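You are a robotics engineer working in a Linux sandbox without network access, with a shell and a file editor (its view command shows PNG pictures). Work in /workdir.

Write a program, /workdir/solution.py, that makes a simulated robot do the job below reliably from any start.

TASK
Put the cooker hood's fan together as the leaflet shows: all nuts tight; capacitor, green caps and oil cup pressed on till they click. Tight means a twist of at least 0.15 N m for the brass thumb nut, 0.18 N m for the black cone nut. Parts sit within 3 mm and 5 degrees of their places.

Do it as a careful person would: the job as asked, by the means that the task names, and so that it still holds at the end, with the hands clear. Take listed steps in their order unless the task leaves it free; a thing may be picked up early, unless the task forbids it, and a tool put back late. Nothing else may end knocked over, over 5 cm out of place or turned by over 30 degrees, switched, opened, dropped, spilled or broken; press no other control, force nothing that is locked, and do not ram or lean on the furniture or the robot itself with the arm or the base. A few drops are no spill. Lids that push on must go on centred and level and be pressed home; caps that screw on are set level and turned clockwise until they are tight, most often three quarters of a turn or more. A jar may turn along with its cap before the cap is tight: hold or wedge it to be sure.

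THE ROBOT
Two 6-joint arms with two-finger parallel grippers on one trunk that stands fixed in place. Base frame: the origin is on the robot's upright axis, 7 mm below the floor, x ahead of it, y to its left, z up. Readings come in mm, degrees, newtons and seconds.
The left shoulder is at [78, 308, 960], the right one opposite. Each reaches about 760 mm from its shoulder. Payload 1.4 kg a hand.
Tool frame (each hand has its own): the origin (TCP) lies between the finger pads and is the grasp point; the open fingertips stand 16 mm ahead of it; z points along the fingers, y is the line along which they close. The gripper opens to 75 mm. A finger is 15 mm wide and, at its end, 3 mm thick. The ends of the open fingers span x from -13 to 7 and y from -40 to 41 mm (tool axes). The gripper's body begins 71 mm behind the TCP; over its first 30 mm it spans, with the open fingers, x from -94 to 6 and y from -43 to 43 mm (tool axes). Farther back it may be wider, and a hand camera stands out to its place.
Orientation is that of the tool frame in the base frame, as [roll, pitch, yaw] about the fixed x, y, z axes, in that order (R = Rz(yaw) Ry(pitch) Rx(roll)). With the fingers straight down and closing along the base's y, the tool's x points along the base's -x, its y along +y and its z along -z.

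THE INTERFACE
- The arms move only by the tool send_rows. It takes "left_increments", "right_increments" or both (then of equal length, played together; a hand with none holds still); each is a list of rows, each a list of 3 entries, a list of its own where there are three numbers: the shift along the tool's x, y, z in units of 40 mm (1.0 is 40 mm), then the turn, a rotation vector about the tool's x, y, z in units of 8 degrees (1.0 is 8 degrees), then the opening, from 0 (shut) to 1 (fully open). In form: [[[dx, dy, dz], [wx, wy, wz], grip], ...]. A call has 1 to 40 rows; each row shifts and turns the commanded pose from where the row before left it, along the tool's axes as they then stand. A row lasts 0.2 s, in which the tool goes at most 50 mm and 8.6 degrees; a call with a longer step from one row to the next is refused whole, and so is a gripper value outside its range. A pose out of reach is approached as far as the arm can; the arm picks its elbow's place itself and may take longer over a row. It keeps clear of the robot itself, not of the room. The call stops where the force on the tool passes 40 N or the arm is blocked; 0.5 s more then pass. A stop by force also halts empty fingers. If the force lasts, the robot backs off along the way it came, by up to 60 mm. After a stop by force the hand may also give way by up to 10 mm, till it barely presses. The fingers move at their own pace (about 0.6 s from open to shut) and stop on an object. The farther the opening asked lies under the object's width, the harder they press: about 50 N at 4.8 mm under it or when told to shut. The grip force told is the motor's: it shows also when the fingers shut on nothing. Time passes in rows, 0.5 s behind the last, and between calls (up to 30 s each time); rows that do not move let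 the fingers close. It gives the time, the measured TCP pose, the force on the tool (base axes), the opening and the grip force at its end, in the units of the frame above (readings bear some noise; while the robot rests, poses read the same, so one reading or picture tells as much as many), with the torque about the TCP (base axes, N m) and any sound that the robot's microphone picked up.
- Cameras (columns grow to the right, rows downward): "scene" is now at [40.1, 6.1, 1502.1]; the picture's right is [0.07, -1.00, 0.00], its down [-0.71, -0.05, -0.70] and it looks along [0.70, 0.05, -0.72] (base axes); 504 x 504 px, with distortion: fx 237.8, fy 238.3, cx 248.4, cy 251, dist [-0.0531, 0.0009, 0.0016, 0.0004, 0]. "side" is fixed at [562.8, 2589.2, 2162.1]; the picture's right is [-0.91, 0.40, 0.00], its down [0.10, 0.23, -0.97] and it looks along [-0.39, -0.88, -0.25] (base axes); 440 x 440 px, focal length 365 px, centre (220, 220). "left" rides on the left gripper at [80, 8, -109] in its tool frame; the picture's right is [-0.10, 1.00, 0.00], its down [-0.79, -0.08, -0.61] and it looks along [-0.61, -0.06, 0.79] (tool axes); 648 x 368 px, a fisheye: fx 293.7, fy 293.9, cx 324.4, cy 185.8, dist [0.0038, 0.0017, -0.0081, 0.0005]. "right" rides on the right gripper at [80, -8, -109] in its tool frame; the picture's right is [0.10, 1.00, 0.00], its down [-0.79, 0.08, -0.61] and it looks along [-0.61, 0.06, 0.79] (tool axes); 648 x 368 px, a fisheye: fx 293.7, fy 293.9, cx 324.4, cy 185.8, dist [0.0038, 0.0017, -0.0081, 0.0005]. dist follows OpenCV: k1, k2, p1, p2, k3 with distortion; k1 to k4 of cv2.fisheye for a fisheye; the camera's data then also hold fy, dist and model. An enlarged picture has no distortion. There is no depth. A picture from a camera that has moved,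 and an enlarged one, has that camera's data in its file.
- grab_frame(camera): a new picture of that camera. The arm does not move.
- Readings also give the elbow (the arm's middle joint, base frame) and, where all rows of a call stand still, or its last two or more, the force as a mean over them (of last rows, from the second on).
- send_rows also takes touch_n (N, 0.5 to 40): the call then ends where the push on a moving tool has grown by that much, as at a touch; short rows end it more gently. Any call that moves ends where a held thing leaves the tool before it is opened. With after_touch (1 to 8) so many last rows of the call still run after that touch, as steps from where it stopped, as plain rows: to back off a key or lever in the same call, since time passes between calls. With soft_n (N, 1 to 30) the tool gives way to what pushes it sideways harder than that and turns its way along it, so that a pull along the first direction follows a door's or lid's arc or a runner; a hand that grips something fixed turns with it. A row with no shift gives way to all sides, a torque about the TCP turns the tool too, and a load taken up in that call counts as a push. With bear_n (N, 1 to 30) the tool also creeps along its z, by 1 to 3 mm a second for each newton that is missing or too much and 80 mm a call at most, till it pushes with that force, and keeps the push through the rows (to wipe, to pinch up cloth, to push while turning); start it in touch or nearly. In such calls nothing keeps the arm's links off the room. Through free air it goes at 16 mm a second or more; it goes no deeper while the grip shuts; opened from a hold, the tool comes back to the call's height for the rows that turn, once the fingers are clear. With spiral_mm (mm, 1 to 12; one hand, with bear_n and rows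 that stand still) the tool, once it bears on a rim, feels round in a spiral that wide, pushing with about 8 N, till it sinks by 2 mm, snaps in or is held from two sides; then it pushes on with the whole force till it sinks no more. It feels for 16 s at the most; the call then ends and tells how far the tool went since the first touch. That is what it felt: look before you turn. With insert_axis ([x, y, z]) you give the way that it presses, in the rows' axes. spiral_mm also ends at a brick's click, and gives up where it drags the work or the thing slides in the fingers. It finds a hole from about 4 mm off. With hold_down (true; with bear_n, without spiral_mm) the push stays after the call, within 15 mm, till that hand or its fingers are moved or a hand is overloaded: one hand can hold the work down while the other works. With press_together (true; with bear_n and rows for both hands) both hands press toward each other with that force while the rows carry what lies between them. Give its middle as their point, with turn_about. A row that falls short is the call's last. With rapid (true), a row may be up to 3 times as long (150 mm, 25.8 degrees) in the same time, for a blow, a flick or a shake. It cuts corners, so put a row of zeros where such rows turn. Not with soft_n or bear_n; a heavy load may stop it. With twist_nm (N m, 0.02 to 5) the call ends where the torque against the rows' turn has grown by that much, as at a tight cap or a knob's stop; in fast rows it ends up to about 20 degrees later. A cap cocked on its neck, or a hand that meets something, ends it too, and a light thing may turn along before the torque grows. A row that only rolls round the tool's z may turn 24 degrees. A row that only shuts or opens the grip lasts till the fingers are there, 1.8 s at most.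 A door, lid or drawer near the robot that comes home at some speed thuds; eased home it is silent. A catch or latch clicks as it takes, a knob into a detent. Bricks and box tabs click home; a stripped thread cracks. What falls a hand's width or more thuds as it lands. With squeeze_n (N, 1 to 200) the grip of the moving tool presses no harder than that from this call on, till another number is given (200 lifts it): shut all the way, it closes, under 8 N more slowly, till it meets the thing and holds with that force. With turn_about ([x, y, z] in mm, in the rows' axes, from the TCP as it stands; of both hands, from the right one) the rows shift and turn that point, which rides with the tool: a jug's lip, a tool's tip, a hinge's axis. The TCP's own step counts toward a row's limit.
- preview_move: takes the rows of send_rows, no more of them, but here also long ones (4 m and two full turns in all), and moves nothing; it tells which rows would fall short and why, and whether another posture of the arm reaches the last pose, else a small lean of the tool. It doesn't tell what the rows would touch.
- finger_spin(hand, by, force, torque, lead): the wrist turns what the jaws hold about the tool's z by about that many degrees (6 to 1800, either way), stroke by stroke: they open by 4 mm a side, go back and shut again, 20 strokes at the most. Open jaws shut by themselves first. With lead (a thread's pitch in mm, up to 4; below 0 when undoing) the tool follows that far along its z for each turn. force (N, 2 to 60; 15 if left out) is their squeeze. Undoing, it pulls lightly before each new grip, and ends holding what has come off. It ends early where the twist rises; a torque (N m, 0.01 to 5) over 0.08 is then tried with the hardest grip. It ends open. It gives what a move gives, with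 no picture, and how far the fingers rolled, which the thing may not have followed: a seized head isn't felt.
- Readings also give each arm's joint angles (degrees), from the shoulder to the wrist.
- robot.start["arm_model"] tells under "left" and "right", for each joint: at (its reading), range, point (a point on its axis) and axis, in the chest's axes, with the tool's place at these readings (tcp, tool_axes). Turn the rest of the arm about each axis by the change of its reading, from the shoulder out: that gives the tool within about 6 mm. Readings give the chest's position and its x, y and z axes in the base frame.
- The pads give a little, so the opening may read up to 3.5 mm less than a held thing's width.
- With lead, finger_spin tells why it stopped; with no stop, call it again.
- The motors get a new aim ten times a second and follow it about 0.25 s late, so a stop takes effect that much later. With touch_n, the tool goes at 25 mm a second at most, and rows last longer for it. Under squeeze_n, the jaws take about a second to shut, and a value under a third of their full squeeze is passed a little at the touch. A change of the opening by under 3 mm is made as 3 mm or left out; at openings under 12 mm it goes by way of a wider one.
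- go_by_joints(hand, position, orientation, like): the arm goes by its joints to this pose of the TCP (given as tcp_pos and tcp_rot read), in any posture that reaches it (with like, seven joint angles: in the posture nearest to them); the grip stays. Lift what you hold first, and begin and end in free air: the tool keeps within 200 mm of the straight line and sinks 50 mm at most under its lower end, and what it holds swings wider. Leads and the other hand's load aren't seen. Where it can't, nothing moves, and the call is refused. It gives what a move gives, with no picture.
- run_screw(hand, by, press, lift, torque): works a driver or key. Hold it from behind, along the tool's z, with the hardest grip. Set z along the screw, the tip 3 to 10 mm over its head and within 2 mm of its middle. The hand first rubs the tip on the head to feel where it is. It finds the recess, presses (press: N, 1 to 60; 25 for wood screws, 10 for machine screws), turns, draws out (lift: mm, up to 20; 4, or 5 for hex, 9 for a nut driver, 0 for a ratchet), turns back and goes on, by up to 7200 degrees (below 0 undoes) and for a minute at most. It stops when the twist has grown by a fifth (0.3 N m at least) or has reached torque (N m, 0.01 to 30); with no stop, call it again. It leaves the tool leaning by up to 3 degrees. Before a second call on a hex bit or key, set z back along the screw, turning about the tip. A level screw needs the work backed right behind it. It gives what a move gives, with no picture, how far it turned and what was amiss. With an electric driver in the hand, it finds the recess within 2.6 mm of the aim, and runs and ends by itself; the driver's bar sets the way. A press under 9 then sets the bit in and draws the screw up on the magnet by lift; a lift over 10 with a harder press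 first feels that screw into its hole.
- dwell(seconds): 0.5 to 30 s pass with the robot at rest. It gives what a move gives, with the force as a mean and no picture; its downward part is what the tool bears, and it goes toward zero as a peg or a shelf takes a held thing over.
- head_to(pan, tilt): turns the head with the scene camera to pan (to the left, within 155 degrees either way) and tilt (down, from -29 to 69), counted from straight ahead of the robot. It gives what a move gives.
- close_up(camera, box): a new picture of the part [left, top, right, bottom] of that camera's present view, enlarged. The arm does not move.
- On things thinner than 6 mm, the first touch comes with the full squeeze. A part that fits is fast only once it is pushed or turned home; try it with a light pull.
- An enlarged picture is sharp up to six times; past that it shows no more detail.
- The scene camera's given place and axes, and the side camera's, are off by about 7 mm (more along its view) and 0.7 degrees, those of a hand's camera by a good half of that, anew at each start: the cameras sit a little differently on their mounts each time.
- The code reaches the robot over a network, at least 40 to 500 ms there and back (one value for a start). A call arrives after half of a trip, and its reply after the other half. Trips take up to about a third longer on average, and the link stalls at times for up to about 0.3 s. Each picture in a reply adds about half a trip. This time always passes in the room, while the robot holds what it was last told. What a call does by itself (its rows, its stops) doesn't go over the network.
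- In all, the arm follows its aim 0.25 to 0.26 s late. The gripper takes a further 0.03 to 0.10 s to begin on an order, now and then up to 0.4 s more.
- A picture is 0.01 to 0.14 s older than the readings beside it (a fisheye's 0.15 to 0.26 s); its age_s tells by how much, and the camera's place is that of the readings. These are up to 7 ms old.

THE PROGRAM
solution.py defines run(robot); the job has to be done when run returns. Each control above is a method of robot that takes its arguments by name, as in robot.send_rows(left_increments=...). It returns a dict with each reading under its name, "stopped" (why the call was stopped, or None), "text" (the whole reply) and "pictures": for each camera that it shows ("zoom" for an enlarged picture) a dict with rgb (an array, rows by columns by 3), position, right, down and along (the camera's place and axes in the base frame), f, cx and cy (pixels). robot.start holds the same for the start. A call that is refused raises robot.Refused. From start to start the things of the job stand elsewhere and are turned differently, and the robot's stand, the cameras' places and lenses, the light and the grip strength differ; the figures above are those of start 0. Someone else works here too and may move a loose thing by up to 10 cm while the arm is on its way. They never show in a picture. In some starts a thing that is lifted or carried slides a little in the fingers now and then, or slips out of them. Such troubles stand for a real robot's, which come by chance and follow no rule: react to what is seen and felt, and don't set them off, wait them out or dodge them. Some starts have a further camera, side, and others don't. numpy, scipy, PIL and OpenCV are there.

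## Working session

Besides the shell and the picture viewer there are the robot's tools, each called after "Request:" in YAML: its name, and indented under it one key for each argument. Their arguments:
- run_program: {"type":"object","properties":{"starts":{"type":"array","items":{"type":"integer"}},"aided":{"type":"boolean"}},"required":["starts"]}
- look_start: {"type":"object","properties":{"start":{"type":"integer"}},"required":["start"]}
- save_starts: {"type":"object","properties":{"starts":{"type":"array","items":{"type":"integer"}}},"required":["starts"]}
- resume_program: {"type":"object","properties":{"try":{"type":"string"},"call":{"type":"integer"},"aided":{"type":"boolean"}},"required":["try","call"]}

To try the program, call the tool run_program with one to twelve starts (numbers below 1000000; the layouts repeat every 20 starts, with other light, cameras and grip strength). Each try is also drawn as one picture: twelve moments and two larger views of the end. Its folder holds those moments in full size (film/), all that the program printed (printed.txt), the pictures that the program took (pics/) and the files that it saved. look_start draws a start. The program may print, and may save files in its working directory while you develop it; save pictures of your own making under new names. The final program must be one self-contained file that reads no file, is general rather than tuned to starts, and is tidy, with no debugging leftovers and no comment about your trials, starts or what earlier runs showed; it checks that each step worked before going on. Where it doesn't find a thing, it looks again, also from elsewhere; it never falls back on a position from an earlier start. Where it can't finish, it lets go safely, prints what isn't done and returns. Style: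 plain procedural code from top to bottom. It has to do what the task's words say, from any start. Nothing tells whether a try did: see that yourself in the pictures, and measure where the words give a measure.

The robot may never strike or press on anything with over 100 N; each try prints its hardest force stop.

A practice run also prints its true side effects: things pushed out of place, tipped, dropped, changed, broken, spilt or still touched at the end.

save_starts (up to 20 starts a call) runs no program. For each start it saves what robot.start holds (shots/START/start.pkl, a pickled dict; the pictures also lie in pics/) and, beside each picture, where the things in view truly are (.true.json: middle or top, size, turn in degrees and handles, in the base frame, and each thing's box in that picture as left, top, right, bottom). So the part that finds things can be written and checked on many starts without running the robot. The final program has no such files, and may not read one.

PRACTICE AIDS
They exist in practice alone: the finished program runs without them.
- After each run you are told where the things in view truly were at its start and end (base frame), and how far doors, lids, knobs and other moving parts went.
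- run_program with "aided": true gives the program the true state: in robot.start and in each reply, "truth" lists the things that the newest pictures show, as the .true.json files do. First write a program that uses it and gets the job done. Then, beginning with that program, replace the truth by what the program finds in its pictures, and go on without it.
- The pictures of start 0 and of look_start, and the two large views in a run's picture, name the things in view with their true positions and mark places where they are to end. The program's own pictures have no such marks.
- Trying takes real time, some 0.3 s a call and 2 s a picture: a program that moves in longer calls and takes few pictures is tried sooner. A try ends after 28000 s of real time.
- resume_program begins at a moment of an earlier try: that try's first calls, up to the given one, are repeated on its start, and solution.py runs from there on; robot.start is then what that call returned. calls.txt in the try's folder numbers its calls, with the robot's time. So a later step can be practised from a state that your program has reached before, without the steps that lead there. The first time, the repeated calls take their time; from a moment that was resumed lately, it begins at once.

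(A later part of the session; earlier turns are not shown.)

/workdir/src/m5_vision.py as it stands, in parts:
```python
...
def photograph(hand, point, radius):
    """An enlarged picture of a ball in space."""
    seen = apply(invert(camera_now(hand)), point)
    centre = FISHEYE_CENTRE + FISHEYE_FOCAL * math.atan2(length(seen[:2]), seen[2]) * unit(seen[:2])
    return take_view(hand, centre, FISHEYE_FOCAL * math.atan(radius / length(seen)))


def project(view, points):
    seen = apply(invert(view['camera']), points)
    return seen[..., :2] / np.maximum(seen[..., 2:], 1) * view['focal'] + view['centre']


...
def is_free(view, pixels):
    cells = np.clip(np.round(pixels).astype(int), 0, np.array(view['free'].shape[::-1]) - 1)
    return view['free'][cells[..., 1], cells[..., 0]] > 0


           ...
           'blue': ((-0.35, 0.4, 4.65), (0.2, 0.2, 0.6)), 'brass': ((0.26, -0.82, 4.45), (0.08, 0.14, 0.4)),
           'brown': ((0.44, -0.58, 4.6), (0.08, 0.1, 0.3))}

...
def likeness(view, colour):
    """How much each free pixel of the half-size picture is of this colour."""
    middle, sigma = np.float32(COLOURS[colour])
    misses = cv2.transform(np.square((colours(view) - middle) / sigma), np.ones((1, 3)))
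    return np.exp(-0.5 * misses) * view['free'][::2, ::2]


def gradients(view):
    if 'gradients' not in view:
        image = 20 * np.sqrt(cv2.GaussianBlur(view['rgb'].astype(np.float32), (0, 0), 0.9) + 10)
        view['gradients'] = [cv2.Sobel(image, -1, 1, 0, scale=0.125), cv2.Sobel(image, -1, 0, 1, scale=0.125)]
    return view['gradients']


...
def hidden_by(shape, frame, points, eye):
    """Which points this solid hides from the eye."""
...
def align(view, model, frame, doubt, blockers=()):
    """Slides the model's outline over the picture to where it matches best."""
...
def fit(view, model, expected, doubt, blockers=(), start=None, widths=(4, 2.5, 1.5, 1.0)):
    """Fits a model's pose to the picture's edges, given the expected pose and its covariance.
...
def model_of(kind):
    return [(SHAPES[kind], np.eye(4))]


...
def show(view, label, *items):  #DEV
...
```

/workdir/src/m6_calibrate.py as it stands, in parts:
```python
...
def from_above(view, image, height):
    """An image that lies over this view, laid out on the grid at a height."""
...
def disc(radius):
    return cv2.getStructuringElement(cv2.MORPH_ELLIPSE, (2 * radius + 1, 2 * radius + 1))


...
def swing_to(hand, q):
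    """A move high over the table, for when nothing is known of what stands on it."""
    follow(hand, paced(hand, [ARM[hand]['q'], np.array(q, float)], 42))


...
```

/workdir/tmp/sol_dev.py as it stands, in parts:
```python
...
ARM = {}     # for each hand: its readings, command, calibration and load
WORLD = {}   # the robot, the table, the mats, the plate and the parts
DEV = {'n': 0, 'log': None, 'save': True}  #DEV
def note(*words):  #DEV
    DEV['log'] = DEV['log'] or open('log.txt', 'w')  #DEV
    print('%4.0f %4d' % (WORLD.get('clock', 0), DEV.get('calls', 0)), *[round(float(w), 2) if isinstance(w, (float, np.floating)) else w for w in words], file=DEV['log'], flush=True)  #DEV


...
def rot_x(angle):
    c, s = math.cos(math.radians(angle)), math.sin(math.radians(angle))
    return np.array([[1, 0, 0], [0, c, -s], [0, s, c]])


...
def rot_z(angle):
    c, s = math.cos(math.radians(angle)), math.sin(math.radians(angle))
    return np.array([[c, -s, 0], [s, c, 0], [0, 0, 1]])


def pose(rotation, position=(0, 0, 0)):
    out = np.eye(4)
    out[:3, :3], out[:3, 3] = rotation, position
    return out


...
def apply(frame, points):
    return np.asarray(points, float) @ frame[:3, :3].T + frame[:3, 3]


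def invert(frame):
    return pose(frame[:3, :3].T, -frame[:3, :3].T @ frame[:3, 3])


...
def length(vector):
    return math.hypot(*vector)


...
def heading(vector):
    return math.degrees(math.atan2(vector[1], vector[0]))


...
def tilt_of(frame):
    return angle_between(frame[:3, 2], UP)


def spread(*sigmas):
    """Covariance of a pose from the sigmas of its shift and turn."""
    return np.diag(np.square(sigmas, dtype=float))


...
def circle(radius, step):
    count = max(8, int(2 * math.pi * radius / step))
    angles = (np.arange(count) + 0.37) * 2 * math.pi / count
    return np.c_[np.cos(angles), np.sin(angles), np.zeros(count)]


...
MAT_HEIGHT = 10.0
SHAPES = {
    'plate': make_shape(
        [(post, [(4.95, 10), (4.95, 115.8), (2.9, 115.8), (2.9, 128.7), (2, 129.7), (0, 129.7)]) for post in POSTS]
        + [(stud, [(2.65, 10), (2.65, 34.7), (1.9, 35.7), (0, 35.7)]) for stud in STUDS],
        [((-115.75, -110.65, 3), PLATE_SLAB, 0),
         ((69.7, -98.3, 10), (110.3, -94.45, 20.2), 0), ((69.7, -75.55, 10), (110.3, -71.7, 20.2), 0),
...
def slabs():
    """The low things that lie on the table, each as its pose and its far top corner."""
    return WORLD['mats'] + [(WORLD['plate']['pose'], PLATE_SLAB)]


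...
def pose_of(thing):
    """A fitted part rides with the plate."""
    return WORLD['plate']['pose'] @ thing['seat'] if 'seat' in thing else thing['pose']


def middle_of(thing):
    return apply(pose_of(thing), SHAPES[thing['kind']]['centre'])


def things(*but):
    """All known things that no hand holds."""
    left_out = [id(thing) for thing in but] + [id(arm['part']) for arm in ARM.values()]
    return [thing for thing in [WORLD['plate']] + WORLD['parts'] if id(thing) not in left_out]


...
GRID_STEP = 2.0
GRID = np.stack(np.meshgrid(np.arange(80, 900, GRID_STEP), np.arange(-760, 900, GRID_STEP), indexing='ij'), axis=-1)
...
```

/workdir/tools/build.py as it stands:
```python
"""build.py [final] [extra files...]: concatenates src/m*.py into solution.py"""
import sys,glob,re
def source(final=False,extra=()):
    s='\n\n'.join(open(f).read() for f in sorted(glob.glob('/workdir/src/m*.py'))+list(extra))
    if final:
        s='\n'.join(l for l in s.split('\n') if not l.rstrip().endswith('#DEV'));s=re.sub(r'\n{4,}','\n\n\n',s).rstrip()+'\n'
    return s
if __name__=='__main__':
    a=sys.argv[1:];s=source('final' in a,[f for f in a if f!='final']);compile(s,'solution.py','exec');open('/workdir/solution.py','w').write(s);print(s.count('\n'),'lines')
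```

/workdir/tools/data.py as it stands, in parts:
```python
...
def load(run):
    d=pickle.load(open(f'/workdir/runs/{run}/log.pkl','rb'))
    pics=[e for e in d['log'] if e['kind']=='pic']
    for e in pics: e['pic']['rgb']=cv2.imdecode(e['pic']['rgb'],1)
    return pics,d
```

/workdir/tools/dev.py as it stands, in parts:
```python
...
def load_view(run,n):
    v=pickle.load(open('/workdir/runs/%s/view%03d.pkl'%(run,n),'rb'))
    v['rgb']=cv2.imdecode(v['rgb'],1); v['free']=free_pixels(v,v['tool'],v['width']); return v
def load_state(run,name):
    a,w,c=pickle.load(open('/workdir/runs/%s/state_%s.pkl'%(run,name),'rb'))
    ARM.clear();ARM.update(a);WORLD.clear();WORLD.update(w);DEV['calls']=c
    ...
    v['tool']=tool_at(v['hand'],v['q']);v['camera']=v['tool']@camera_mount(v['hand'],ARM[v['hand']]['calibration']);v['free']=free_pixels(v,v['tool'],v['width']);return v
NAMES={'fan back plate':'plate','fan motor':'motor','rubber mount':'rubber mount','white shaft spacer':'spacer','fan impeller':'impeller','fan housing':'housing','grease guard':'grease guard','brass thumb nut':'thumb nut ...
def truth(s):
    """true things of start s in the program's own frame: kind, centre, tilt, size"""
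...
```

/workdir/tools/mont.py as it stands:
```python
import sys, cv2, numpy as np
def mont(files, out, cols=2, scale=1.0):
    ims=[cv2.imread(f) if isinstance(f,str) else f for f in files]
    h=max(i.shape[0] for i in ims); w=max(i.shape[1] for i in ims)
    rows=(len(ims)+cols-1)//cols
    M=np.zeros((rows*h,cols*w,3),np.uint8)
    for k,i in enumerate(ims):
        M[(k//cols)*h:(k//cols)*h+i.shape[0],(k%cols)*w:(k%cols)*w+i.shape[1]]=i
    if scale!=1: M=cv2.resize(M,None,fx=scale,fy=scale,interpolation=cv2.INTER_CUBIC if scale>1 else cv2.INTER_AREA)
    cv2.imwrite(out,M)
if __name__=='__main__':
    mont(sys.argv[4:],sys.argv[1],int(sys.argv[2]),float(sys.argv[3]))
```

View /workdir/tmp/a.png

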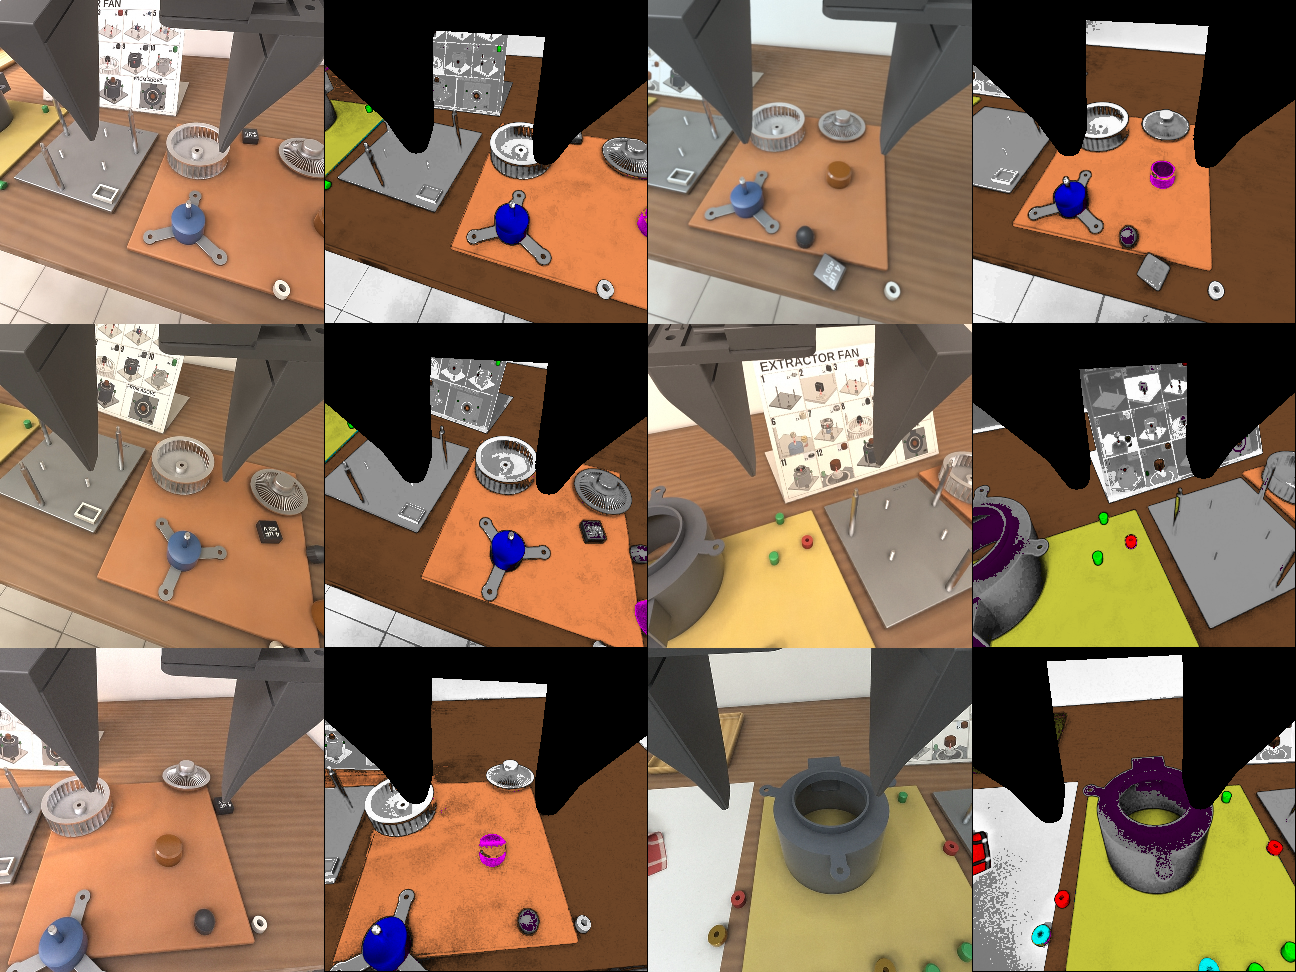

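```bash
cd /workdir && cat > src/m7_find.py <<'EOF'
# ------------------------------------------------------------ finding parts

# For each kind: how many there are, its colour, and the height and radius of its coloured patch.
LOOKS = {'housing': (1, 'black', 100, 75), 'motor': (1, 'blue', 20, 26), 'impeller': (1, 'grey', 15, 62),
         'grease guard': (1, 'grey', 14, 52), 'oil cup': (1, 'brown', 15, 23), 'capacitor': (1, 'grey', 9, 18),
         'cone nut': (1, 'black', 13, 14), 'spacer': (1, 'white', 8, 9), 'thumb nut': (3, 'brass', 11, 11),
         'rubber mount': (3, 'red', 7, 10), 'green cap': (3, 'green', 9, 8)}
BIG_KINDS = ('housing', 'motor', 'impeller', 'grease guard')
YAW_PERIOD = {'housing': 360, 'motor': 120, 'capacitor': 180}    # all other parts are round
TWO_ENDED = ('rubber mount', 'spacer')


def share_of(views, colour, *heights):
    """For each cell of the grid, the share of the views that see this colour there."""
    total, weights = 0, 1e-7
    for view in views:
        eye, image = view['camera'][:3, 3], likeness(view, colour)
        nearness = 1 / (np.square(GRID[:, :1, 0] - eye[0]) + np.square(GRID[:1, :, 1] - eye[1]) + 200 ** 2)
        total += nearness * np.min([from_above(view, image, height) for height in heights], axis=0)
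        weights += nearness * from_above(view, view['free'][::2, ::2], heights[0])
    return total / weights


def span_of(values):
    """The range that these coordinates of a filled rectangle cover."""
    edges = np.arange(values.min() - 4, values.max() + 5)
    counts = np.convolve(np.histogram(values, edges)[0], np.ones(4), 'same')
    full = np.flatnonzero(counts > 0.35 * np.percentile(counts, 80))
    return edges[full[0]] - 0.5, edges[full[-1]] + 0.5


def map_table(views):
    """Finds the mats, the table's near edge and the foot of the leaflet."""
    table, plate = WORLD['table'], WORLD['plate']['pose'][:3, 3]
    cells = np.dstack([GRID, np.full(GRID.shape[:2], table)])
    mats = []
    for colour in ('yellow', 'orange'):
        mask = (share_of(views, colour, table + MAT_HEIGHT, table + 3) > 0.35).astype(np.uint8)
        _, labels, stats, _ = cv2.connectedComponentsWithStats(cv2.morphologyEx(mask, cv2.MORPH_OPEN, disc(2)))
        if len(stats) < 2:
            raise RuntimeError('the %s mat was not found' % colour)
        points = cells[labels == 1 + stats[1:, cv2.CC_STAT_AREA].argmax()]
        turn = rot_z((cv2.minAreaRect(points[:, :2].astype(np.float32))[2] + 45) % 90 - 45)
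        low, high = np.array([span_of(values) for values in (points @ turn).T[:2]]).T
        mats.append((pose(turn, turn @ np.r_[(low + high) / 2, table]), np.r_[(high - low) / 2 + 1, MAT_HEIGHT]))
    bench = pose(rot_z(heading(mats[0][0][:3, 0] + mats[1][0][:3, 0])), plate)
    depth, across, _ = apply(invert(bench), cells[share_of(views, 'wood', table) > 0.35]).T
    edge = span_of(depth[(depth < 0) & (np.abs(across) < 140)])[0]
    depth, across, _ = apply(invert(bench), cells[share_of(views, 'grey', table) > 0.35]).T
    foot = [(np.percentile(np.r_[depth[(depth > 160) & (np.abs(across - y) < 20)], 330], 3), y) for y in (-80, 0, 80)]
    slope, foot = np.polyfit(*np.array(foot).T[::-1], 1)
    left, right = [apply(invert(bench), frame[:3, 3])[1] + side * corner[1] for side, (frame, corner) in zip((1, -1), mats)]
    leaflet = [(foot + slope * y + 0.2 * z, y, z) for y in range(-180, 181, 15) for z in range(0, 280, 15)]
    sides = [(x, y, z) for x in range(-300, 300, 20) for y in (left + 240, right - 270) for z in range(0, 100, 20)]
    WORLD.update(mats=mats, bench=bench, bounds=np.array([(edge, right - 170), (foot + 130, left + 170)]),
                 walls=apply(bench, leaflet + sides))
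    note('table', heading(bench[:3, 0]), [heading(m[0][:3, 0]) for m in mats], mats[0][1], mats[1][1], edge, foot, slope, left, right)  #DEV


def resting_turns(kind):
    """The ways in which a part may stand, lean or lie."""
    if kind in BIG_KINDS:
        yaws = [rot_z(yaw) for yaw in range(0, YAW_PERIOD.get(kind, 1), 6)]
        return yaws + [rot_z(yaw) @ rot_x(7) @ rot_z(-yaw) for yaw in range(0, 360, 60)]
    if kind == 'capacitor':
        return [rot_z(yaw) @ rot_x(tilt) for yaw in range(0, 180, 10) for tilt in (0, 90)]
    rings = [(0, 360), (28, 45), (90, 22.5)] + ([] if kind in TWO_ENDED else [(152, 45), (180, 360)])
    return [rot_z(yaw) @ rot_x(tilt) for tilt, step in rings for yaw in np.arange(0, 360, step)]


def colour_at(view, colour, points):
    cells = np.clip(project(view, points) / 2, 0, len(view['rgb']) / 2 - 1).astype(int)
    return likeness(view, colour)[cells[:, 1], cells[:, 0]]


def locate(view, kind, middle, sway, blockers):
    """Finds how a part lies whose middle is within some sway mm of this point."""
    model, centre = model_of(kind), SHAPES[kind]['centre']
    doubt = spread(sway, sway, 4, *[4 if kind in BIG_KINDS else 12] * 2, 12)
    guesses = [align(view, model, pose(turn, middle - turn @ centre), doubt, blockers) for turn in resting_turns(kind)]
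    guesses.sort(key=lambda guess: -guess[1])
    size = SHAPES[kind]['size'] * view['focal'] / length(middle - view['camera'][:3, 3])
    widths = [width for width in (7, 5, 3.5, 2.5, 1.7, 1.2, 1) if width < max(2, size / 12)]
    fits = [fit(view, model, guess, doubt, blockers, guess, widths) for guess, _ in guesses[:6]]
    return max(fits, key=lambda found: found['support'])


def clear_views(views, point, radius, blockers):
    """The views that show a ball in space best, the nearest first."""
    ball = point + radius * np.vstack([np.eye(3), -np.eye(3)[:2], np.zeros(3)])

    def cost(view):
        hidden = ~is_free(view, project(view, ball))
        for shape, at in blockers:
            hidden |= hidden_by(shape, at, ball, view['camera'][:3, 3])
        return length(point - view['camera'][:3, 3]) + 150 * hidden.sum()

    return sorted([view for view in views if is_free(view, project(view, ball)).sum() > 2], key=cost)


def is_taken(point):
    """Whether a known part lies there."""
    return any(length((point - pose_of(part)[:3, 3])[:2]) < LOOKS[part['kind']][3] + 5
               for part in things(WORLD['plate']))


def candidates(views, kind):
    """Places where a patch of this kind's colour and size shows, the clearest first."""
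    _, colour, height, radius = LOOKS[kind]
    share = share_of(views, colour, WORLD['table'] + 6 + height).astype(np.float32)
    inner, outer = [cv2.blur(share, (2 * round(radius * scale / GRID_STEP) + 1,) * 2) for scale in (0.75, 1.6)]
    evidence = inner - (1.2 if colour == 'grey' else 1) * outer
    peaks = np.argwhere((evidence > 0.07) & (evidence >= cv2.dilate(evidence, np.ones((radius + 1,) * 2, np.uint8))))
    places = [(evidence[tuple(cell)], np.r_[GRID[tuple(cell)], WORLD['table'] + 6 + height]) for cell in peaks]
    low, high = WORLD['bounds']
    return [(strength, point) for strength, point in sorted(places, key=lambda place: -place[0])
            if (np.abs(apply(invert(WORLD['bench']), point)[:2] - (low + high) / 2) < (high - low) / 2).all()
            and not is_taken(point)]


def examine(views, kind, point):
    """Fits a part at a candidate's place in the best view, and scores it in the next ones too."""
    blockers = [(SHAPES[thing['kind']], pose_of(thing)) for thing in things() if thing['kind'] in BIG_KINDS]
    views = clear_views(views, point, LOOKS[kind][3], blockers)[:3]
    if not views:
        return None, 0.0
    middle = np.r_[point[:2], WORLD['table'] + 8 + SHAPES[kind]['centre'][2]] if kind in BIG_KINDS else point
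    found = locate(views[0], kind, middle, 3 + LOOKS[kind][3] / 6, blockers)
    scores = [found['score']]
    for view in views[1:]:
        found = fit(view, model_of(kind), found['pose'], found['doubt'] + spread(1.5, 1.5, 1.5, 1, 1, 1), blockers,
                    widths=(2.5, 1.5, 1))
        scores.append(found['score'])
    for view in views:
        view.pop('gradients', None)
    DEV['examined'] = views[-1], scores  #DEV
    return {'kind': kind, 'pose': found['pose']}, np.mean(scores)


def find_parts(views, kind):
    """Adds the parts of a kind that are not yet known and that these views show."""
    missing = LOOKS[kind][0] - sum(part['kind'] == kind for part in WORLD['parts'])
    if not missing:
        return
    finds = []
    for strength, point in candidates(views, kind)[:missing + 2]:
        part, score = examine(views, kind, point)
        note('candidate', kind, point.round(), strength, score, part and tilt_of(part['pose']))  #DEV
        if score > 0.35 and score + strength / 2 > 0.55:
            finds.append((score + strength / 2, part))
    for _, part in sorted(finds, key=lambda find: -find[0]):
        if missing and not is_taken(part['pose'][:3, 3]):
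            WORLD['parts'].append(part)
            missing -= 1
EOF
cat > tools/u8.py <<'EOF'
from dev import *
import io
verbose='-v' in sys.argv
for s in [int(a) for a in sys.argv[1:] if a!='-v']:
    run=glob.glob('/workdir/runs/02[34]_start%d'%s)[0].split('/')[-1];load_state(run,'survey');t=time.time()
    V=[load_view(run,int(l.split()[3])) for l in open('/workdir/runs/%s/log.txt'%run) if ' survey ' in l];DEV['log']=sys.stdout;map_table(V);t1=time.time()-t
    if not verbose:DEV['log']=io.StringIO()
    for k in LOOKS:find_parts(V,k)
    T=truth(s);out=[]
    for p in WORLD['parts']:
        c=[(length(middle_of(p)-x[1]),x[2]) for x in T if x[0]==p['kind']]
        if c:
            d,ti=min(c);tt=tilt_of(p['pose'])
            if d>{'motor':19,'housing':12}.get(p['kind'],4) or min(abs(tt-ti),abs(180-tt-ti) if p['kind'] in TWO_ENDED else 999)>12:out.append('%s d=%.0f tilt %.0f/%d'%(p['kind'],d,tt,ti))
        else:out.append('%s %s %.0f'%(p['kind'],middle_of(p).round(),tilt_of(p['pose'])))
    print('START',s,len(WORLD['parts']),'t %.1f %.1f'%(t1,time.time()-t),out)
EOF
cd tools; python3 u8.py -v 0 4 | cut -c10-
```

```text
 table 6.31 [6.76617431640625, 5.856013774871826] [144.5 161.5  10. ] [142. 160.  10.] -226.42 190.33 -0.02 478.97 -476.56
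 candidate housing [598. 428. 853.] 0.24 0.26 3.42
 candidate housing [464. 420. 853.] 0.23 0.15 1.38
 candidate housing [686.  40. 853.] 0.08 0.22 6.53
 candidate motor [ 474. -174.  773.] 0.33 0.73 0.15
 candidate impeller [ 696. -356.  768.] 0.4 0.42 6.06
 candidate impeller [ 634. -138.  768.] 0.36 0.72 0.46
 candidate impeller [482. 142. 768.] 0.29 0.17 2.29
 candidate grease guard [ 706. -362.  767.] 0.36 0.65 0.21
 candidate grease guard [476. 148. 767.] 0.27 0.16 7.32
 candidate grease guard [484.  -4. 767.] 0.26 0.14 2.45
 candidate oil cup [ 544. -380.  768.] 0.18 0.82 0.31
 candidate capacitor [ 734. -238.  762.] 0.4 0.81 89.67
 candidate capacitor [ 446. -218.  762.] 0.32 0.35 73.48
 candidate capacitor [ 436. -136.  762.] 0.31 0.39 86.48
 candidate cone nut [ 426. -426.  766.] 0.48 0.53 25.74
 candidate cone nut [768. 148. 766.] 0.23 0.36 88.87
 candidate cone nut [770.  24. 766.] 0.21 0.7 144.17
 candidate spacer [ 426. -316.  761.] 0.33 0.92 0.36
 candidate spacer [714. 234. 761.] 0.25 0.39 39.71
 candidate spacer [718. 216. 761.] 0.25 0.58 91.51
 candidate thumb nut [454. 566. 764.] 0.43 0.62 24.05
 candidate thumb nut [394. 446. 764.] 0.43 0.73 2.71
 candidate thumb nut [372. 488. 764.] 0.42 0.74 3.3
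 candidate rubber mount [408. 348. 760.] 0.49 0.88 0.78
 candidate rubber mount [316. 518. 760.] 0.46 0.84 0.81
 candidate rubber mount [350. 226. 760.] 0.39 0.85 0.66
 candidate green cap [328. 380. 762.] 0.41 0.77 0.79
 candidate green cap [414. 200. 762.] 0.37 0.68 89.12
 candidate green cap [654. 302. 762.] 0.31 0.67 0.56
6 t 1.3 9.7 ['oil cup [ 550. -384.  771.] 0', 'capacitor [ 724. -239.  762.] 90', 'cone nut d=570 tilt 144/28', 'thumb nut d=3 tilt 24/0', 'green cap d=4 tilt 1/0', 'green cap d=8 tilt 1/0']
 table 11.98 [11.768289566040039, 12.200469017028809] [159.  160.5  10. ] [131. 161.  10.] -224.8 182.7 -0.01 476.66 -471.94
 candidate housing [514. 568. 855.] 0.22 0.3 4.68
 candidate motor [450. -32. 775.] 0.33 0.68 0.16
 candidate impeller [ 704. -120.  770.] 0.43 0.42 3.32
 candidate impeller [632.  24. 770.] 0.35 0.69 0.39
 candidate impeller [420. 270. 770.] 0.28 0.17 10.46
 candidate grease guard [ 710. -122.  769.] 0.4 0.65 0.66
 candidate grease guard [412. 274. 769.] 0.26 0.17 2.7
 candidate grease guard [440. 128. 769.] 0.24 0.18 10.43
 candidate oil cup [ 546. -164.  770.] 0.17 0.76 0.02
 candidate capacitor [ 400. -202.  764.] 0.43 0.69 99.55
 candidate capacitor [406.   2. 764.] 0.31 0.4 89.37
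 candidate capacitor [494. -26. 764.] 0.29 0.38 4.49
 candidate cone nut [ 428. -152.  768.] 0.44 0.7 2.57
 candidate cone nut [680. 372. 768.] 0.21 0.36 39.3
 candidate cone nut [692. 252. 768.] 0.15 0.76 31.52
 candidate spacer [ 414. -286.  763.] 0.29 0.75 19.2
 candidate spacer [158. 756. 763.] 0.28 0.45 87.09
 candidate spacer [624. 454. 763.] 0.27 0.46 36.61
 candidate thumb nut [296. 520. 766.] 0.42 0.71 2.78
 candidate thumb nut [286. 572. 766.] 0.4 0.75 1.52
 candidate thumb nut [274. 624. 766.] 0.39 0.74 4.1
 candidate rubber mount [288. 314. 762.] 0.47 0.88 0.18
 candidate rubber mount [274. 372. 762.] 0.47 0.9 0.13
 candidate rubber mount [304. 466. 762.] 0.45 0.66 21.04
 candidate green cap [364. 370. 764.] 0.41 0.8 0.22
 candidate green cap [478. 340. 764.] 0.35 0.72 165.47
 candidate green cap [452. 436. 764.] 0.33 0.78 0.59
6 t 1.2 7.9 ['oil cup [ 558. -160.  774.] 0', 'capacitor [ 398. -204.  762.] 100', 'cone nut d=4 tilt 3/0', 'spacer d=2 tilt 19/0', 'rubber mount d=4 tilt 21/0', 'green cap d=3 tilt 165/180']
```

```bash
cd /workdir && python3 - <<'EOF'
p='/workdir/src/m7_find.py';s=open(p).read()
a=s.index('def span_of');b=s.index('def resting_turns')
s=s[:a]+'''def span_of(values, least):
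    """The range that these coordinates of a filled rectangle cover."""
    edges = np.arange(values.min() - 4, values.max() + 5)
    counts = np.convolve(np.histogram(values, edges)[0], np.ones(3), 'same')
    full = np.flatnonzero(counts > least * np.percentile(counts, 80))
    return edges[full[0]] + 0.5, edges[full[-1]] + 0.5


def map_table(views):
    """Finds the mats, the table's near edge and the foot of the leaflet."""
    table = WORLD['table']
    cells = np.dstack([GRID, np.full(GRID.shape[:2], table)])
    wood = share_of(views, 'wood', table)
    patches = []
    for colour in ('yellow', 'orange'):
        mask = share_of(views, colour, table + MAT_HEIGHT, table + 3) > 0.15 + 0.5 * wood
        _, labels, stats, _ = cv2.connectedComponentsWithStats(cv2.morphologyEx(np.uint8(mask), cv2.MORPH_OPEN, disc(2)))
        if len(stats) < 2:
            raise RuntimeError('the %s mat was not found' % colour)
        patches.append(cells[labels == 1 + stats[1:, cv2.CC_STAT_AREA].argmax()])
    yaw = (cv2.minAreaRect(np.vstack(patches)[:, :2].astype(np.float32))[2] + 45) % 90 - 45
    bench = pose(rot_z(yaw), WORLD['plate']['pose'][:3, 3])
    spans = np.array([[span_of(values, 0.15) for values in apply(invert(bench), patch).T[:2]] for patch in patches])
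    WORLD['mats'] = [(bench @ pose(np.eye(3), np.r_[span.mean(axis=1), 0]), np.r_[np.ptp(span, axis=1) / 2, MAT_HEIGHT])
                     for span in spans]
    right, left = spans[:, 1].min(), spans[:, 1].max()
    depth, across, _ = apply(invert(bench), cells[wood > 0.35]).T
    edge = span_of(depth[(depth < 0) & (np.abs(across) < 140)], 0.4)[0]
    depth, across, _ = apply(invert(bench), cells[share_of(views, 'grey', table) > 0.35]).T
    feet = [np.percentile(np.r_[depth[(depth > 160) & (np.abs(across - y) < 20)], 330], 3) for y in (-80, 0, 80)]
    slope, foot = np.polyfit((-80, 0, 80), feet, 1)
    leaflet = [(foot + slope * y + 0.2 * z, y, z) for y in range(-180, 181, 15) for z in range(0, 280, 15)]
    sides = [(x, y, z) for x in range(-300, 300, 20) for y in (left + 240, right - 270) for z in range(0, 100, 20)]
    WORLD.update(bench=bench, edge=edge, foot=foot, right=right, left=left, walls=apply(bench, leaflet + sides))
    note('table', yaw, spans.ravel(), WORLD['mats'][0][1], WORLD['mats'][1][1], edge, foot, slope)  #DEV


def on_bench(point, inset):
    """Whether a point lies in the working area, by this much."""
    depth, across, _ = apply(invert(WORLD['bench']), point)
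    return (WORLD['edge'] + inset < depth < WORLD['foot'] - inset + (120 if abs(across) > 230 else -8)
            and WORLD['right'] - 170 + inset < across < WORLD['left'] + 170 - inset)


'''+s[b:]
a=s.index("    low, high = WORLD['bounds']");b=s.index('def examine')
s=s[:a]+'''    places.sort(key=lambda place: -place[0])
    return [(strength, point) for strength, point in places if on_bench(point, 0) and not is_taken(point)]


'''+s[b:]
s=s.replace("'housing': (1, 'black', 100, 75)","'housing': (1, 'slate', 100, 78)")
s=s.replace("""    inner, outer = [cv2.blur(share, (2 * round(radius * scale / GRID_STEP) + 1,) * 2) for scale in (0.75, 1.6)]
""","""    kernels = [disc(round(radius * scale / GRID_STEP)) for scale in (1, 1.8)]
    inner, outer = [cv2.filter2D(share, -1, kernel / kernel.sum()) for kernel in kernels]
""")
s=s.replace("""def colour_at(view, colour, points):
    cells = np.clip(project(view, points) / 2, 0, len(view['rgb']) / 2 - 1).astype(int)
    return likeness(view, colour)[cells[:, 1], cells[:, 0]]


""","")
s=s.replace("score + strength / 2 > 0.55","score + strength > 0.7").replace("(score + strength / 2, part)","(score + strength, part)")
open(p,'w').write(s)
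p='/workdir/src/m5_vision.py';s=open(p).read()
s=s.replace("""(0.08, 0.1, 0.3))}""","""(0.08, 0.1, 0.3)), 'slate': ((-0.01, 0.0, 4.4), (0.1, 0.15, 0.35))}""")
open(p,'w').write(s)
EOF
cd tools; (python3 u8.py 0 1 2 3 4 > ../tmp/o1.txt &  python3 u8.py 5 6 7 8 9 > ../tmp/o2.txt; wait; cat ../tmp/o1.txt ../tmp/o2.txt)
```

```text
 197   99 table 6.5 [-173.11  145.89  156.37  479.37 -172.11  146.89 -477.69 -155.69] [159.5 161.5  10. ] [159.5 161.   10. ] -225.03 190.39 -0.01
START 0 17 t 1.4 9.5 ['oil cup [ 550. -384.  771.] 0', 'capacitor [ 724. -239.  762.] 90', 'thumb nut d=2 tilt 21/0', 'green cap d=4 tilt 1/0', 'green cap d=7 tilt 0/0']
 162   99 table 3.75 [-201.38  117.62  146.15  467.15 -202.98  118.02 -476.76 -153.76] [159.5 160.5  10. ] [160.5 161.5  10. ] -241.59 197.49 0.1
START 1 17 t 1.3 9.7 ['oil cup [ 502. -320.  775.] 0', 'capacitor [ 615. -432.  761.] 94', 'cone nut d=9 tilt 26/0', 'spacer d=7 tilt 1/0', 'thumb nut d=4 tilt 12/0', 'green cap d=5 tilt 0/0']
 197   99 table 2.06 [-182.06  144.94  145.24  464.24 -179.06  140.94 -513.29 -159.29] [163.5 159.5  10. ] [160. 177.  10.] -219.39 205.93 0.04
START 2 17 t 1.5 10.0 ['oil cup [ 511. -341.  756.] 16', 'capacitor [ 590. -227.  751.] 91', 'cone nut d=2 tilt 14/0', 'spacer d=6 tilt 23/0', 'thumb nut d=5 tilt 2/0', 'thumb nut d=4 tilt 13/0', 'rubber mount d=5 tilt 0/0', 'rubber mount d=3 tilt 14/0', 'green cap d=8 tilt 0/0']
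 169   99 table 0.0 [-200.44  125.56  140.68  461.68 -194.44  143.56 -487.32 -167.32] [163.  160.5  10. ] [169. 160.  10.] -236.44 204.73 0.01
START 3 17 t 1.4 9.7 ['grease guard d=4 tilt 8/8', 'oil cup [ 321. -436.  772.] 16', 'capacitor [ 509. -486.  767.] 89', 'cone nut d=5 tilt 31/27', 'thumb nut d=6 tilt 2/0', 'thumb nut d=5 tilt 4/0', 'thumb nut d=5 tilt 2/0', 'rubber mount d=5 tilt 1/0', 'green cap d=4 tilt 0/0']
 186   99 table 12.58 [-166.26  151.74  155.64  477.64 -167.26  150.74 -471.5  -149.5 ] [159. 161.  10.] [159. 161.  10.] -223.45 182.53 0.0
START 4 17 t 1.2 9.3 ['oil cup [ 558. -160.  774.] 0', 'capacitor [ 398. -204.  762.] 100', 'cone nut d=4 tilt 3/0', 'spacer d=2 tilt 19/0', 'rubber mount d=4 tilt 21/0', 'green cap d=3 tilt 165/180']
 185   99 table 9.25 [-159.97  159.03  146.    469.   -162.33  158.67 -469.2  -148.2 ] [159.5 161.5  10. ] [160.5 160.5  10. ] -208.06 223.63 -0.01
START 5 16 t 1.3 9.7 ['capacitor [ 291. -191.  755.] 90', 'thumb nut d=7 tilt 5/0', 'rubber mount d=7 tilt 1/0', 'green cap d=6 tilt 89/90']
 173   99 table 14.85 [-200.1   120.9   140.26  462.26 -199.85  121.15 -457.64 -135.64] [160.5 161.   10. ] [160.5 161.   10. ] -246.51 168.83 0.0
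START 6 17 t 1.4 8.9 ['oil cup [ 662. -180.  758.] 0', 'capacitor [ 420. -280.  751.] 87', 'cone nut d=5 tilt 19/0', 'green cap d=4 tilt 0/0']
 194   99 table -5.0 [-182.16  137.84  157.21  480.21 -183.88  140.12 -463.54 -141.54] [160.  161.5  10. ] [162. 161.  10.] -231.89 200.85 0.15
START 7 17 t 1.4 9.8 ['impeller d=5 tilt 0/0', 'oil cup [ 391. -539.  754.] 15', 'capacitor [ 509. -466.  751.] 89', 'rubber mount d=5 tilt 2/0', 'rubber mount d=4 tilt 1/0', 'green cap d=9 tilt 0/0']
 172   99 table -3.24 [-160.95  162.05  148.87  470.87 -160.95  161.05 -489.2  -169.2 ] [161.5 161.   10. ] [161. 160.  10.] -222.51 242.34 0.17
START 8 17 t 1.0 10.5 ['oil cup [ 365. -330.  752.] 15', 'capacitor [ 622. -353.  742.] 7', 'cone nut d=358 tilt 42/0', 'thumb nut d=5 tilt 25/0', 'rubber mount d=6 tilt 0/0', 'green cap d=6 tilt 1/0', 'green cap d=4 tilt 3/0']
 179   99 table 6.4 [-175.32  144.68  142.39  464.39 -174.32  145.68 -507.39 -158.39] [160. 161.  10.] [160.  174.5  10. ] -228.33 192.77 -0.04
START 9 17 t 1.4 10.8 ['grease guard d=5 tilt 0/0', 'oil cup [ 485. -385.  757.] 17', 'capacitor [ 531. -245.  751.] 89', 'cone nut d=7 tilt 17/0', 'spacer d=9 tilt 2/0', 'thumb nut d=7 tilt 27/0', 'green cap d=5 tilt 1/0']
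```

```bash
cd /workdir && sed -i 's/span_of(values, 0.15)/span_of(values, 0.23)/' src/m7_find.py && cd tools && python3 - <<'EOF'
s=open('u8.py').read()
s=s.replace("    T=truth(s);out=[]","""    T=truth(s);out=[]
    A=[(middle_of(p),min((x[1] for x in T if x[0]==p['kind']),key=lambda c:length(c-middle_of(p)))) for p in WORLD['parts'] if p['kind'] in('impeller','grease guard','spacer','rubber mount','green cap')]
    c=WORLD['plate']['pose'][:3,3];dy=np.median([(heading(a-c)-heading(b-c)+180)%360-180 for a,b in A]);T=[(x[0],c+rot_z(dy)@(x[1]-c),x[2]) for x in T]
    if verbose:
        for a,b in A:print('          ',a.round(),a-c-rot_z(dy)@(b-c))""")
open('u8.py','w').write(s)
EOF
(python3 u8.py -v 5 > ../tmp/o1.txt &  python3 u8.py -v 8 > ../tmp/o2.txt; wait; cat ../tmp/o1.txt ../tmp/o2.txt | cut -c10- | grep -v -E 'candidate (thumb|rubber|green|motor|grease)')
```

```text
 table 9.25 [-159.97  158.03  147.    468.   -162.33  157.67 -469.2  -148.2 ] [159.  160.5  10. ] [160.  160.5  10. ] -208.06 223.63 -0.01
 candidate housing [460. 504. 846.] 0.26 0.72 0.28
 candidate housing [604.  10. 846.] 0.09 0.21 5.29
 candidate impeller [ 550. -102.  761.] 0.29 0.72 0.21
 candidate impeller [ 672. -328.  761.] 0.29 0.4 9.46
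 candidate impeller [364. 128. 761.] 0.18 0.16 9.11
 candidate oil cup [ 496. -402.  761.] 0.13 0.55 5.09
 candidate capacitor [ 292. -190.  755.] 0.35 0.58 89.81
 candidate capacitor [ 346. -216.  755.] 0.27 0.36 88.12
 candidate capacitor [ 330. -130.  755.] 0.26 0.44 5.97
 candidate cone nut [ 340. -294.  759.] 0.35 0.7 1.44
 candidate cone nut [186. 342. 759.] 0.22 0.35 103.07
 candidate cone nut [182. 452. 759.] 0.2 0.25 98.94
 candidate spacer [ 406. -354.  754.] 0.3 0.88 1.34
 candidate spacer [648.  82. 754.] 0.24 0.48 87.21
 candidate spacer [ 412. -162.  754.] 0.22 0.47 20.05
  [ 553. -105.  770.] [-0.24 -0.45 -1.14]
  [ 668. -331.  768.] [-0.31 -0.57  0.01]
  [ 405. -355.  755.] [-0.07 -1.   -1.56]
  [282. 389. 754.] [ 0.21  0.72 -2.25]
  [185. 523. 751.] [-0.65 -3.41  4.92]
  [299. 223. 756.] [-0.25  0.13 -0.04]
  [457. 290. 757.] [ 0.66 -0.22 -2.05]
  [329. 277. 759.] [-0.68  0.57 -0.86]
  [583. 253. 751.] [-4.   -1.54  2.9 ]
6 t 1.3 9.4 ['capacitor [ 291. -191.  755.] 90', 'thumb nut d=5 tilt 5/0', 'rubber mount d=6 tilt 1/0', 'green cap d=5 tilt 89/90']
 table -3.24 [-159.95  162.05  148.87  469.87 -160.95  161.05 -489.2  -169.2 ] [161.  160.5  10. ] [161. 160.  10.] -222.51 242.34 0.17
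 candidate housing [606. 562. 837.] 0.26 0.69 0.1
 candidate housing [666. -16. 837.] 0.08 0.2 3.36
 candidate housing [676.  88. 837.] 0.07 0.21 2.71
 candidate impeller [586. -52. 752.] 0.33 0.72 0.26
 candidate impeller [ 492. -320.  752.] 0.27 0.31 4.12
 candidate impeller [584. 224. 752.] 0.17 0.12 4.96
 candidate oil cup [ 358. -326.  752.] 0.12 0.69 15.16
 candidate capacitor [ 622. -352.  746.] 0.27 0.61 7.36
 candidate capacitor [ 382. -122.  746.] 0.26 0.55 3.95
 candidate capacitor [464. -80. 746.] 0.26 0.41 7.93
 candidate cone nut [ 444. -188.  750.] 0.27 0.64 23.04
 candidate cone nut [750. -22. 750.] 0.18 0.73 41.88
 candidate cone nut [ 392. -106.  750.] 0.08 0.38 89.33
 candidate spacer [ 504. -174.  745.] 0.26 0.89 1.3
 candidate spacer [458. -80. 745.] 0.24 0.44 22.85
 candidate spacer [708. -80. 745.] 0.22 0.52 105.97
  [591. -57. 761.] [ 0.66  0.3  -0.99]
  [ 497. -330.  760.] [-1.26 -1.51 -1.  ]
  [ 502. -174.  745.] [-0.04 -0.5  -2.22]
  [646. 326. 742.] [ 3.89  1.21 -5.39]
  [376. 298. 736.] [ 0.6  -0.79 -1.22]
  [418. 451. 746.] [-0.32  0.29 -1.19]
  [693. 326. 746.] [ 5.14  0.59 -4.28]
  [497. 352. 748.] [ 0.55 -0.47 -2.21]
  [379. 581. 741.] [-0.68 -0.93  1.3 ]
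7 t 1.2 10.3 ['oil cup [ 365. -330.  752.] 15', 'capacitor [ 622. -353.  742.] 7', 'cone nut d=357 tilt 42/0', 'thumb nut d=7 tilt 25/0', 'rubber mount d=7 tilt 0/0', 'green cap d=7 tilt 1/0']
```

```bash
cd /workdir && python3 - <<'EOF'
p='/workdir/src/m7_find.py';s=open(p).read()
a=s.index('def on_bench');b=s.index('def clear_views')
s=s[:a]+'''def on_bench(point, inset):
    """Whether a point lies in the working area, by this much."""
    depth, across, _ = apply(invert(WORLD['bench']), point)
    far = np.polyval(WORLD['foot'], across) - 8 if abs(across) < 270 else WORLD['foot'][1] + 90
    return (WORLD['edge'] + inset < depth < far - inset
            and WORLD['right'] - 170 + inset < across < WORLD['left'] + 170 - inset)


def levels_near(point, radius):
    """The heights of the table, the mats or the plate within a radius of a point."""
    points = point + radius * np.vstack([circle(2, 1), np.zeros(3)])
    heights = np.zeros(len(points))
    for frame, corner in slabs():
        heights[(np.abs(apply(invert(frame), points)) < corner)[:, :2].all(axis=1)] = corner[2]
    return WORLD['table'] + np.unique(heights)


def resting_turns(kind, leaning):
    """The ways in which a part may stand or lie, and also lean if it is at a mat's edge."""
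    if kind in BIG_KINDS:
        yaws = [rot_z(yaw) for yaw in range(0, YAW_PERIOD.get(kind, 1), 6)]
        return yaws + [rot_z(yaw) @ rot_x(7) @ rot_z(-yaw) for yaw in range(0, 360, 60) if leaning]
    if kind == 'capacitor':
        return [rot_z(yaw) @ rot_x(tilt) for yaw in range(0, 180, 10) for tilt in (0, 90)]
    rings = [(0, 360), (90, 22.5), (180, 360)] + [(28, 45), (152, 45)] * leaning
    return [rot_z(yaw) @ rot_x(tilt) for tilt, step in rings for yaw in np.arange(0, 360, step)
            if tilt < 90 or kind not in TWO_ENDED or tilt + yaw / 180 < 91]


def resting_height(kind, turn):
    """How high a part's middle is over what it rests on."""
    return -((SHAPES[kind]['skin'] - SHAPES[kind]['centre']) @ turn[2]).min()


def locate(view, kind, middle, sway, blockers):
    """Finds how a part lies whose middle is within some sway mm of this point."""
    model, centre, eye = model_of(kind), SHAPES[kind]['centre'], view['camera'][:3, 3]
    size = SHAPES[kind]['size'] * view['focal'] / length(middle - eye)
    widths = [width for width in (7, 5, 3.5, 2.5, 1.7, 1.2, 1) if width < max(2, size / 12)]
    levels = levels_near(middle, SHAPES[kind]['size'] + sway)
    lean = 4 if kind in BIG_KINDS else 12
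    cases = [(level, False, spread(sway, sway, 1, 0.6, 0.6, 12)) for level in levels]
    cases.append((levels[0], True, spread(sway, sway, 3, lean, lean, 12)))
    fits = []
    for level, leaning, doubt in cases:
        guesses = []
        for turn in resting_turns(kind, leaning):
            point = eye + (middle - eye) * (level + resting_height(kind, turn) - eye[2]) / (middle - eye)[2]
            guesses.append(align(view, model, pose(turn, point - turn @ centre), doubt, blockers))
        for guess, _ in sorted(guesses, key=lambda guess: -guess[1])[:4]:
            found = fit(view, model, guess, doubt, blockers, guess, widths)
            fits.append((found['support'] * (1 if not leaning else 0.92 if len(levels) > 1 else 0.7), found))
    return max(fits, key=lambda item: item[0])[1]


'''+s[b:]
s=s.replace("""    slope, foot = np.polyfit((-80, 0, 80), feet, 1)
    leaflet = [(foot + slope * y + 0.2 * z, y, z) for y in range(-180, 181, 15) for z in range(0, 280, 15)]
""","""    foot = np.polyfit((-80, 0, 80), feet, 1)
    ends = span_of(np.r_[across[(np.abs(depth - np.polyval(foot, across) - 35) < 20) & (np.abs(across) < 260)], 0], 0.5)
    leaflet = [(np.polyval(foot, y) + 0.2 * z, y, z) for y in np.linspace(*ends, 24) for z in range(0, 280, 15)]
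""").replace("edge, foot, slope)  #DEV","edge, foot, np.array(ends))  #DEV")
a=s.index('def is_taken');b=s.index('def candidates')
s=s[:a]+'''def is_taken(point):
    """Whether a known part lies there."""
    return any(length((point - middle_of(part))[:2]) < LOOKS[part['kind']][3] + 4
               or np.hypot(*(apply(pose_of(part), SHAPES[part['kind']]['skin']) - point).T[:2]).min() < 9.5 * (part['kind'] == 'motor')
               for part in things(WORLD['plate']))


'''+s[b:]
s=s.replace("if score > 0.35 and score + strength > 0.7:","if score > 0.42 and score + strength > 0.6:")
open(p,'w').write(s)
EOF
cd tools; (python3 u8.py 0 1 2 3 4 > ../tmp/o1.txt &  python3 u8.py 5 6 7 8 9 > ../tmp/o2.txt; wait; cat ../tmp/o1.txt ../tmp/o2.txt | sed 's/.*table\(.*\)\[-1.*\] \[1\(.*\] \[1\)/\1 [1\2/')
```

```text
 6.5  [158.5 160.5  10. ] [158.5 160.   10. ] -225.03 [ -0.01 190.39] [-145.99  260.01]
START 0 17 t 1.5 13.8 ['oil cup [ 550. -384.  771.] 0', 'capacitor [ 727. -237.  759.] 90', 'thumb nut d=9 tilt 0/0']
 162   99 table 3.75 [-200.38  117.62  146.15  467.15 -202.98  117.02 -476.76 -154.76] [159.  160.5  10. ] [160. 161.  10.] -241.59 [  0.1  197.49] [-178.97  241.03]
START 1 17 t 1.4 12.9 ['oil cup [ 502. -320.  775.] 0', 'capacitor [ 616. -432.  760.] 87', 'cone nut d=10 tilt 179/0']
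 2.06  [162.5 159.   10. ] [159. 161.  10.] -219.39 [  0.04 205.93] [-259.44  150.56]
START 2 17 t 1.2 13.0 ['oil cup [ 511. -341.  757.] 16', 'capacitor [ 589. -226.  754.] 90', 'thumb nut d=9 tilt 1/0']
 0.0  [161.  160.5  10. ] [159. 160.  10.] -236.44 [  0.01 204.73] [-257.32  172.68]
START 3 17 t 1.2 13.1 ['oil cup [ 321. -436.  773.] 16', 'capacitor [ 511. -487.  764.] 90']
 12.58  [158.5 160.5  10. ] [158.5 160.5  10. ] -223.45 [  0.   182.53] [-95.18 259.82]
START 4 17 t 1.3 11.3 ['oil cup [ 558. -160.  774.] 0', 'capacitor [ 399. -204.  761.] 80', 'cone nut d=9 tilt 0/0']
 9.25  [159.  160.5  10. ] [160.  160.5  10. ] -208.06 [ -0.01 223.63] [-259.37  122.63]
START 5 17 t 1.5 13.2 ['oil cup [ 501. -408.  767.] 3', 'capacitor [ 292. -190.  754.] 90', 'cone nut d=8 tilt 33/0', 'thumb nut d=8 tilt 1/0']
 14.85  [159.5 161.   10. ] [160.  160.5  10. ] -246.51 [  0.   168.83] [-241.13  181.87]
START 6 17 t 1.2 10.9 ['oil cup [ 661. -181.  760.] 0', 'capacitor [ 419. -281.  753.] 90']
 -5.0  [159. 161.  10.] [161.5 160.5  10. ] -231.89 [  0.15 200.85] [-152.75  259.25]
START 7 17 t 1.2 13.8 ['impeller d=5 tilt 0/0', 'oil cup [ 391. -539.  755.] 15', 'capacitor [ 508. -465.  752.] 89', 'thumb nut d=7 tilt 1/11', 'green cap d=9 tilt 0/0']
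 -3.24  [161.  160.5  10. ] [161. 160.  10.] -222.51 [  0.17 242.34] [-252.76  172.24]
START 8 17 t 1.2 14.8 ['oil cup [ 365. -330.  752.] 15', 'capacitor [ 624. -352.  739.] 90']
 6.4  [159.5 161.   10. ] [159.5 160.5  10. ] -228.33 [ -0.04 192.77] [-205.92  220.08]
START 9 17 t 1.2 14.5 ['oil cup [ 485. -385.  758.] 17', 'capacitor [ 530. -246.  753.] 90', 'green cap d=8 tilt 1/0']
```

```bash
cd /workdir && cat > tmp/x.py <<'EOF'
def run(robot):
    a,w,c=pickle.load(open('/workdir/runs/023_start0/state_survey.pkl','rb'));ARM.update(a);WORLD.update(w);WORLD['robot']=robot;DEV['calls']=c
    swing_to('left',[22,20,85,30,90,0])
    for z in (830,900,960):
        for y in (180,20):
            photograph('left',np.array([770+(z-750)*.25,y,z]),85)
EOF
python3 tools/build.py tmp/x.py
```

```text
1291 lines
```

Request:
resume_program:
  try: "023_start0"
  call: 99

```text
start 0: the program ran to its end; ended at 204 s after 7 calls; force stops 0; side effects: none; picture: runs/024_start0/film.png
truly, at the start (base frame, mm): fan back plate middle [544.0, 72.0, 812.0], turned -88.0 degrees; fan motor middle [473.0, -179.0, 794.0], turned -84.0 degrees; rubber mount middle [342.0, 222.0, 753.0], turned -1.0 degrees; rubber mount middle [308.0, 516.0, 753.0], turned 102.0 degrees; rubber mount middle [396.0, 344.0, 763.0], turned 98.0 degrees; white shaft spacer middle [420.0, -320.0, 763.0], turned -28.0 degrees; fan impeller middle [618.0, -148.0, 778.0], turned 107.0 degrees; fan housing middle [526.0, 424.0, 818.0], turned -84.0 degrees; grease guard middle [686.0, -360.0, 778.0], turned -135.0 degrees; brass thumb nut middle [357.0, 481.0, 766.0], turned -172.0 degrees; brass thumb nut middle [444.0, 562.0, 756.0], turned -107.0 degrees; brass thumb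 nut middle [380.0, 442.0, 766.0], turned 92.0 degrees; black cone nut middle [416.0, -430.0, 767.0], turned -109.0 degrees; green push cap middle [408.0, 195.0, 755.0], turned 5.0 degrees; green push cap middle [638.0, 298.0, 766.0], turned -145.0 degrees; green push cap middle [320.0, 377.0, 756.0], turned 121.0 degrees
truly, at the end (base frame, mm): fan back plate middle [544.0, 72.0, 812.0], turned -88.0 degrees; fan motor middle [473.0, -179.0, 794.0], turned -84.0 degrees; rubber mount middle [342.0, 222.0, 753.0], turned -1.0 degrees; rubber mount middle [308.0, 516.0, 753.0], turned 102.0 degrees; rubber mount middle [396.0, 344.0, 763.0], turned 98.0 degrees; white shaft spacer middle [420.0, -320.0, 763.0], turned -28.0 degrees; fan impeller middle [618.0, -148.0, 778.0], turned 107.0 degrees; fan housing middle [526.0, 424.0, 818.0], turned -84.0 degrees; grease guard middle [686.0, -360.0, 778.0], turned -135.0 degrees; brass thumb nut middle [357.0, 481.0, 766.0], turned -172.0 degrees; brass thumb nut middle [444.0, 562.0, 756.0], turned -107.0 degrees; brass thumb nut middle [380.0, 442.0, 766.0], turned 92.0 degrees; black cone nut middle [416.0, -430.0, 767.0], turned -109.0 degrees; green push cap middle [408.0, 195.0, 755.0], turned 5.0 degrees; green push cap middle [638.0, 298.0, 766.0], turned -145.0 degrees; green push cap middle [320.0, 377.0, 756.0], turned 121.0 degrees
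```

```bash
cd /workdir/tools && python3 - <<'EOF'
from dev import *
load_state('023_start0','survey')
mont([load_view('024_start0',n)['rgb'][::-1,::-1,::-1] for n in (3,4,1,2)],'/workdir/tmp/a.png',2,1)
EOF
```

```text
(no output)
```

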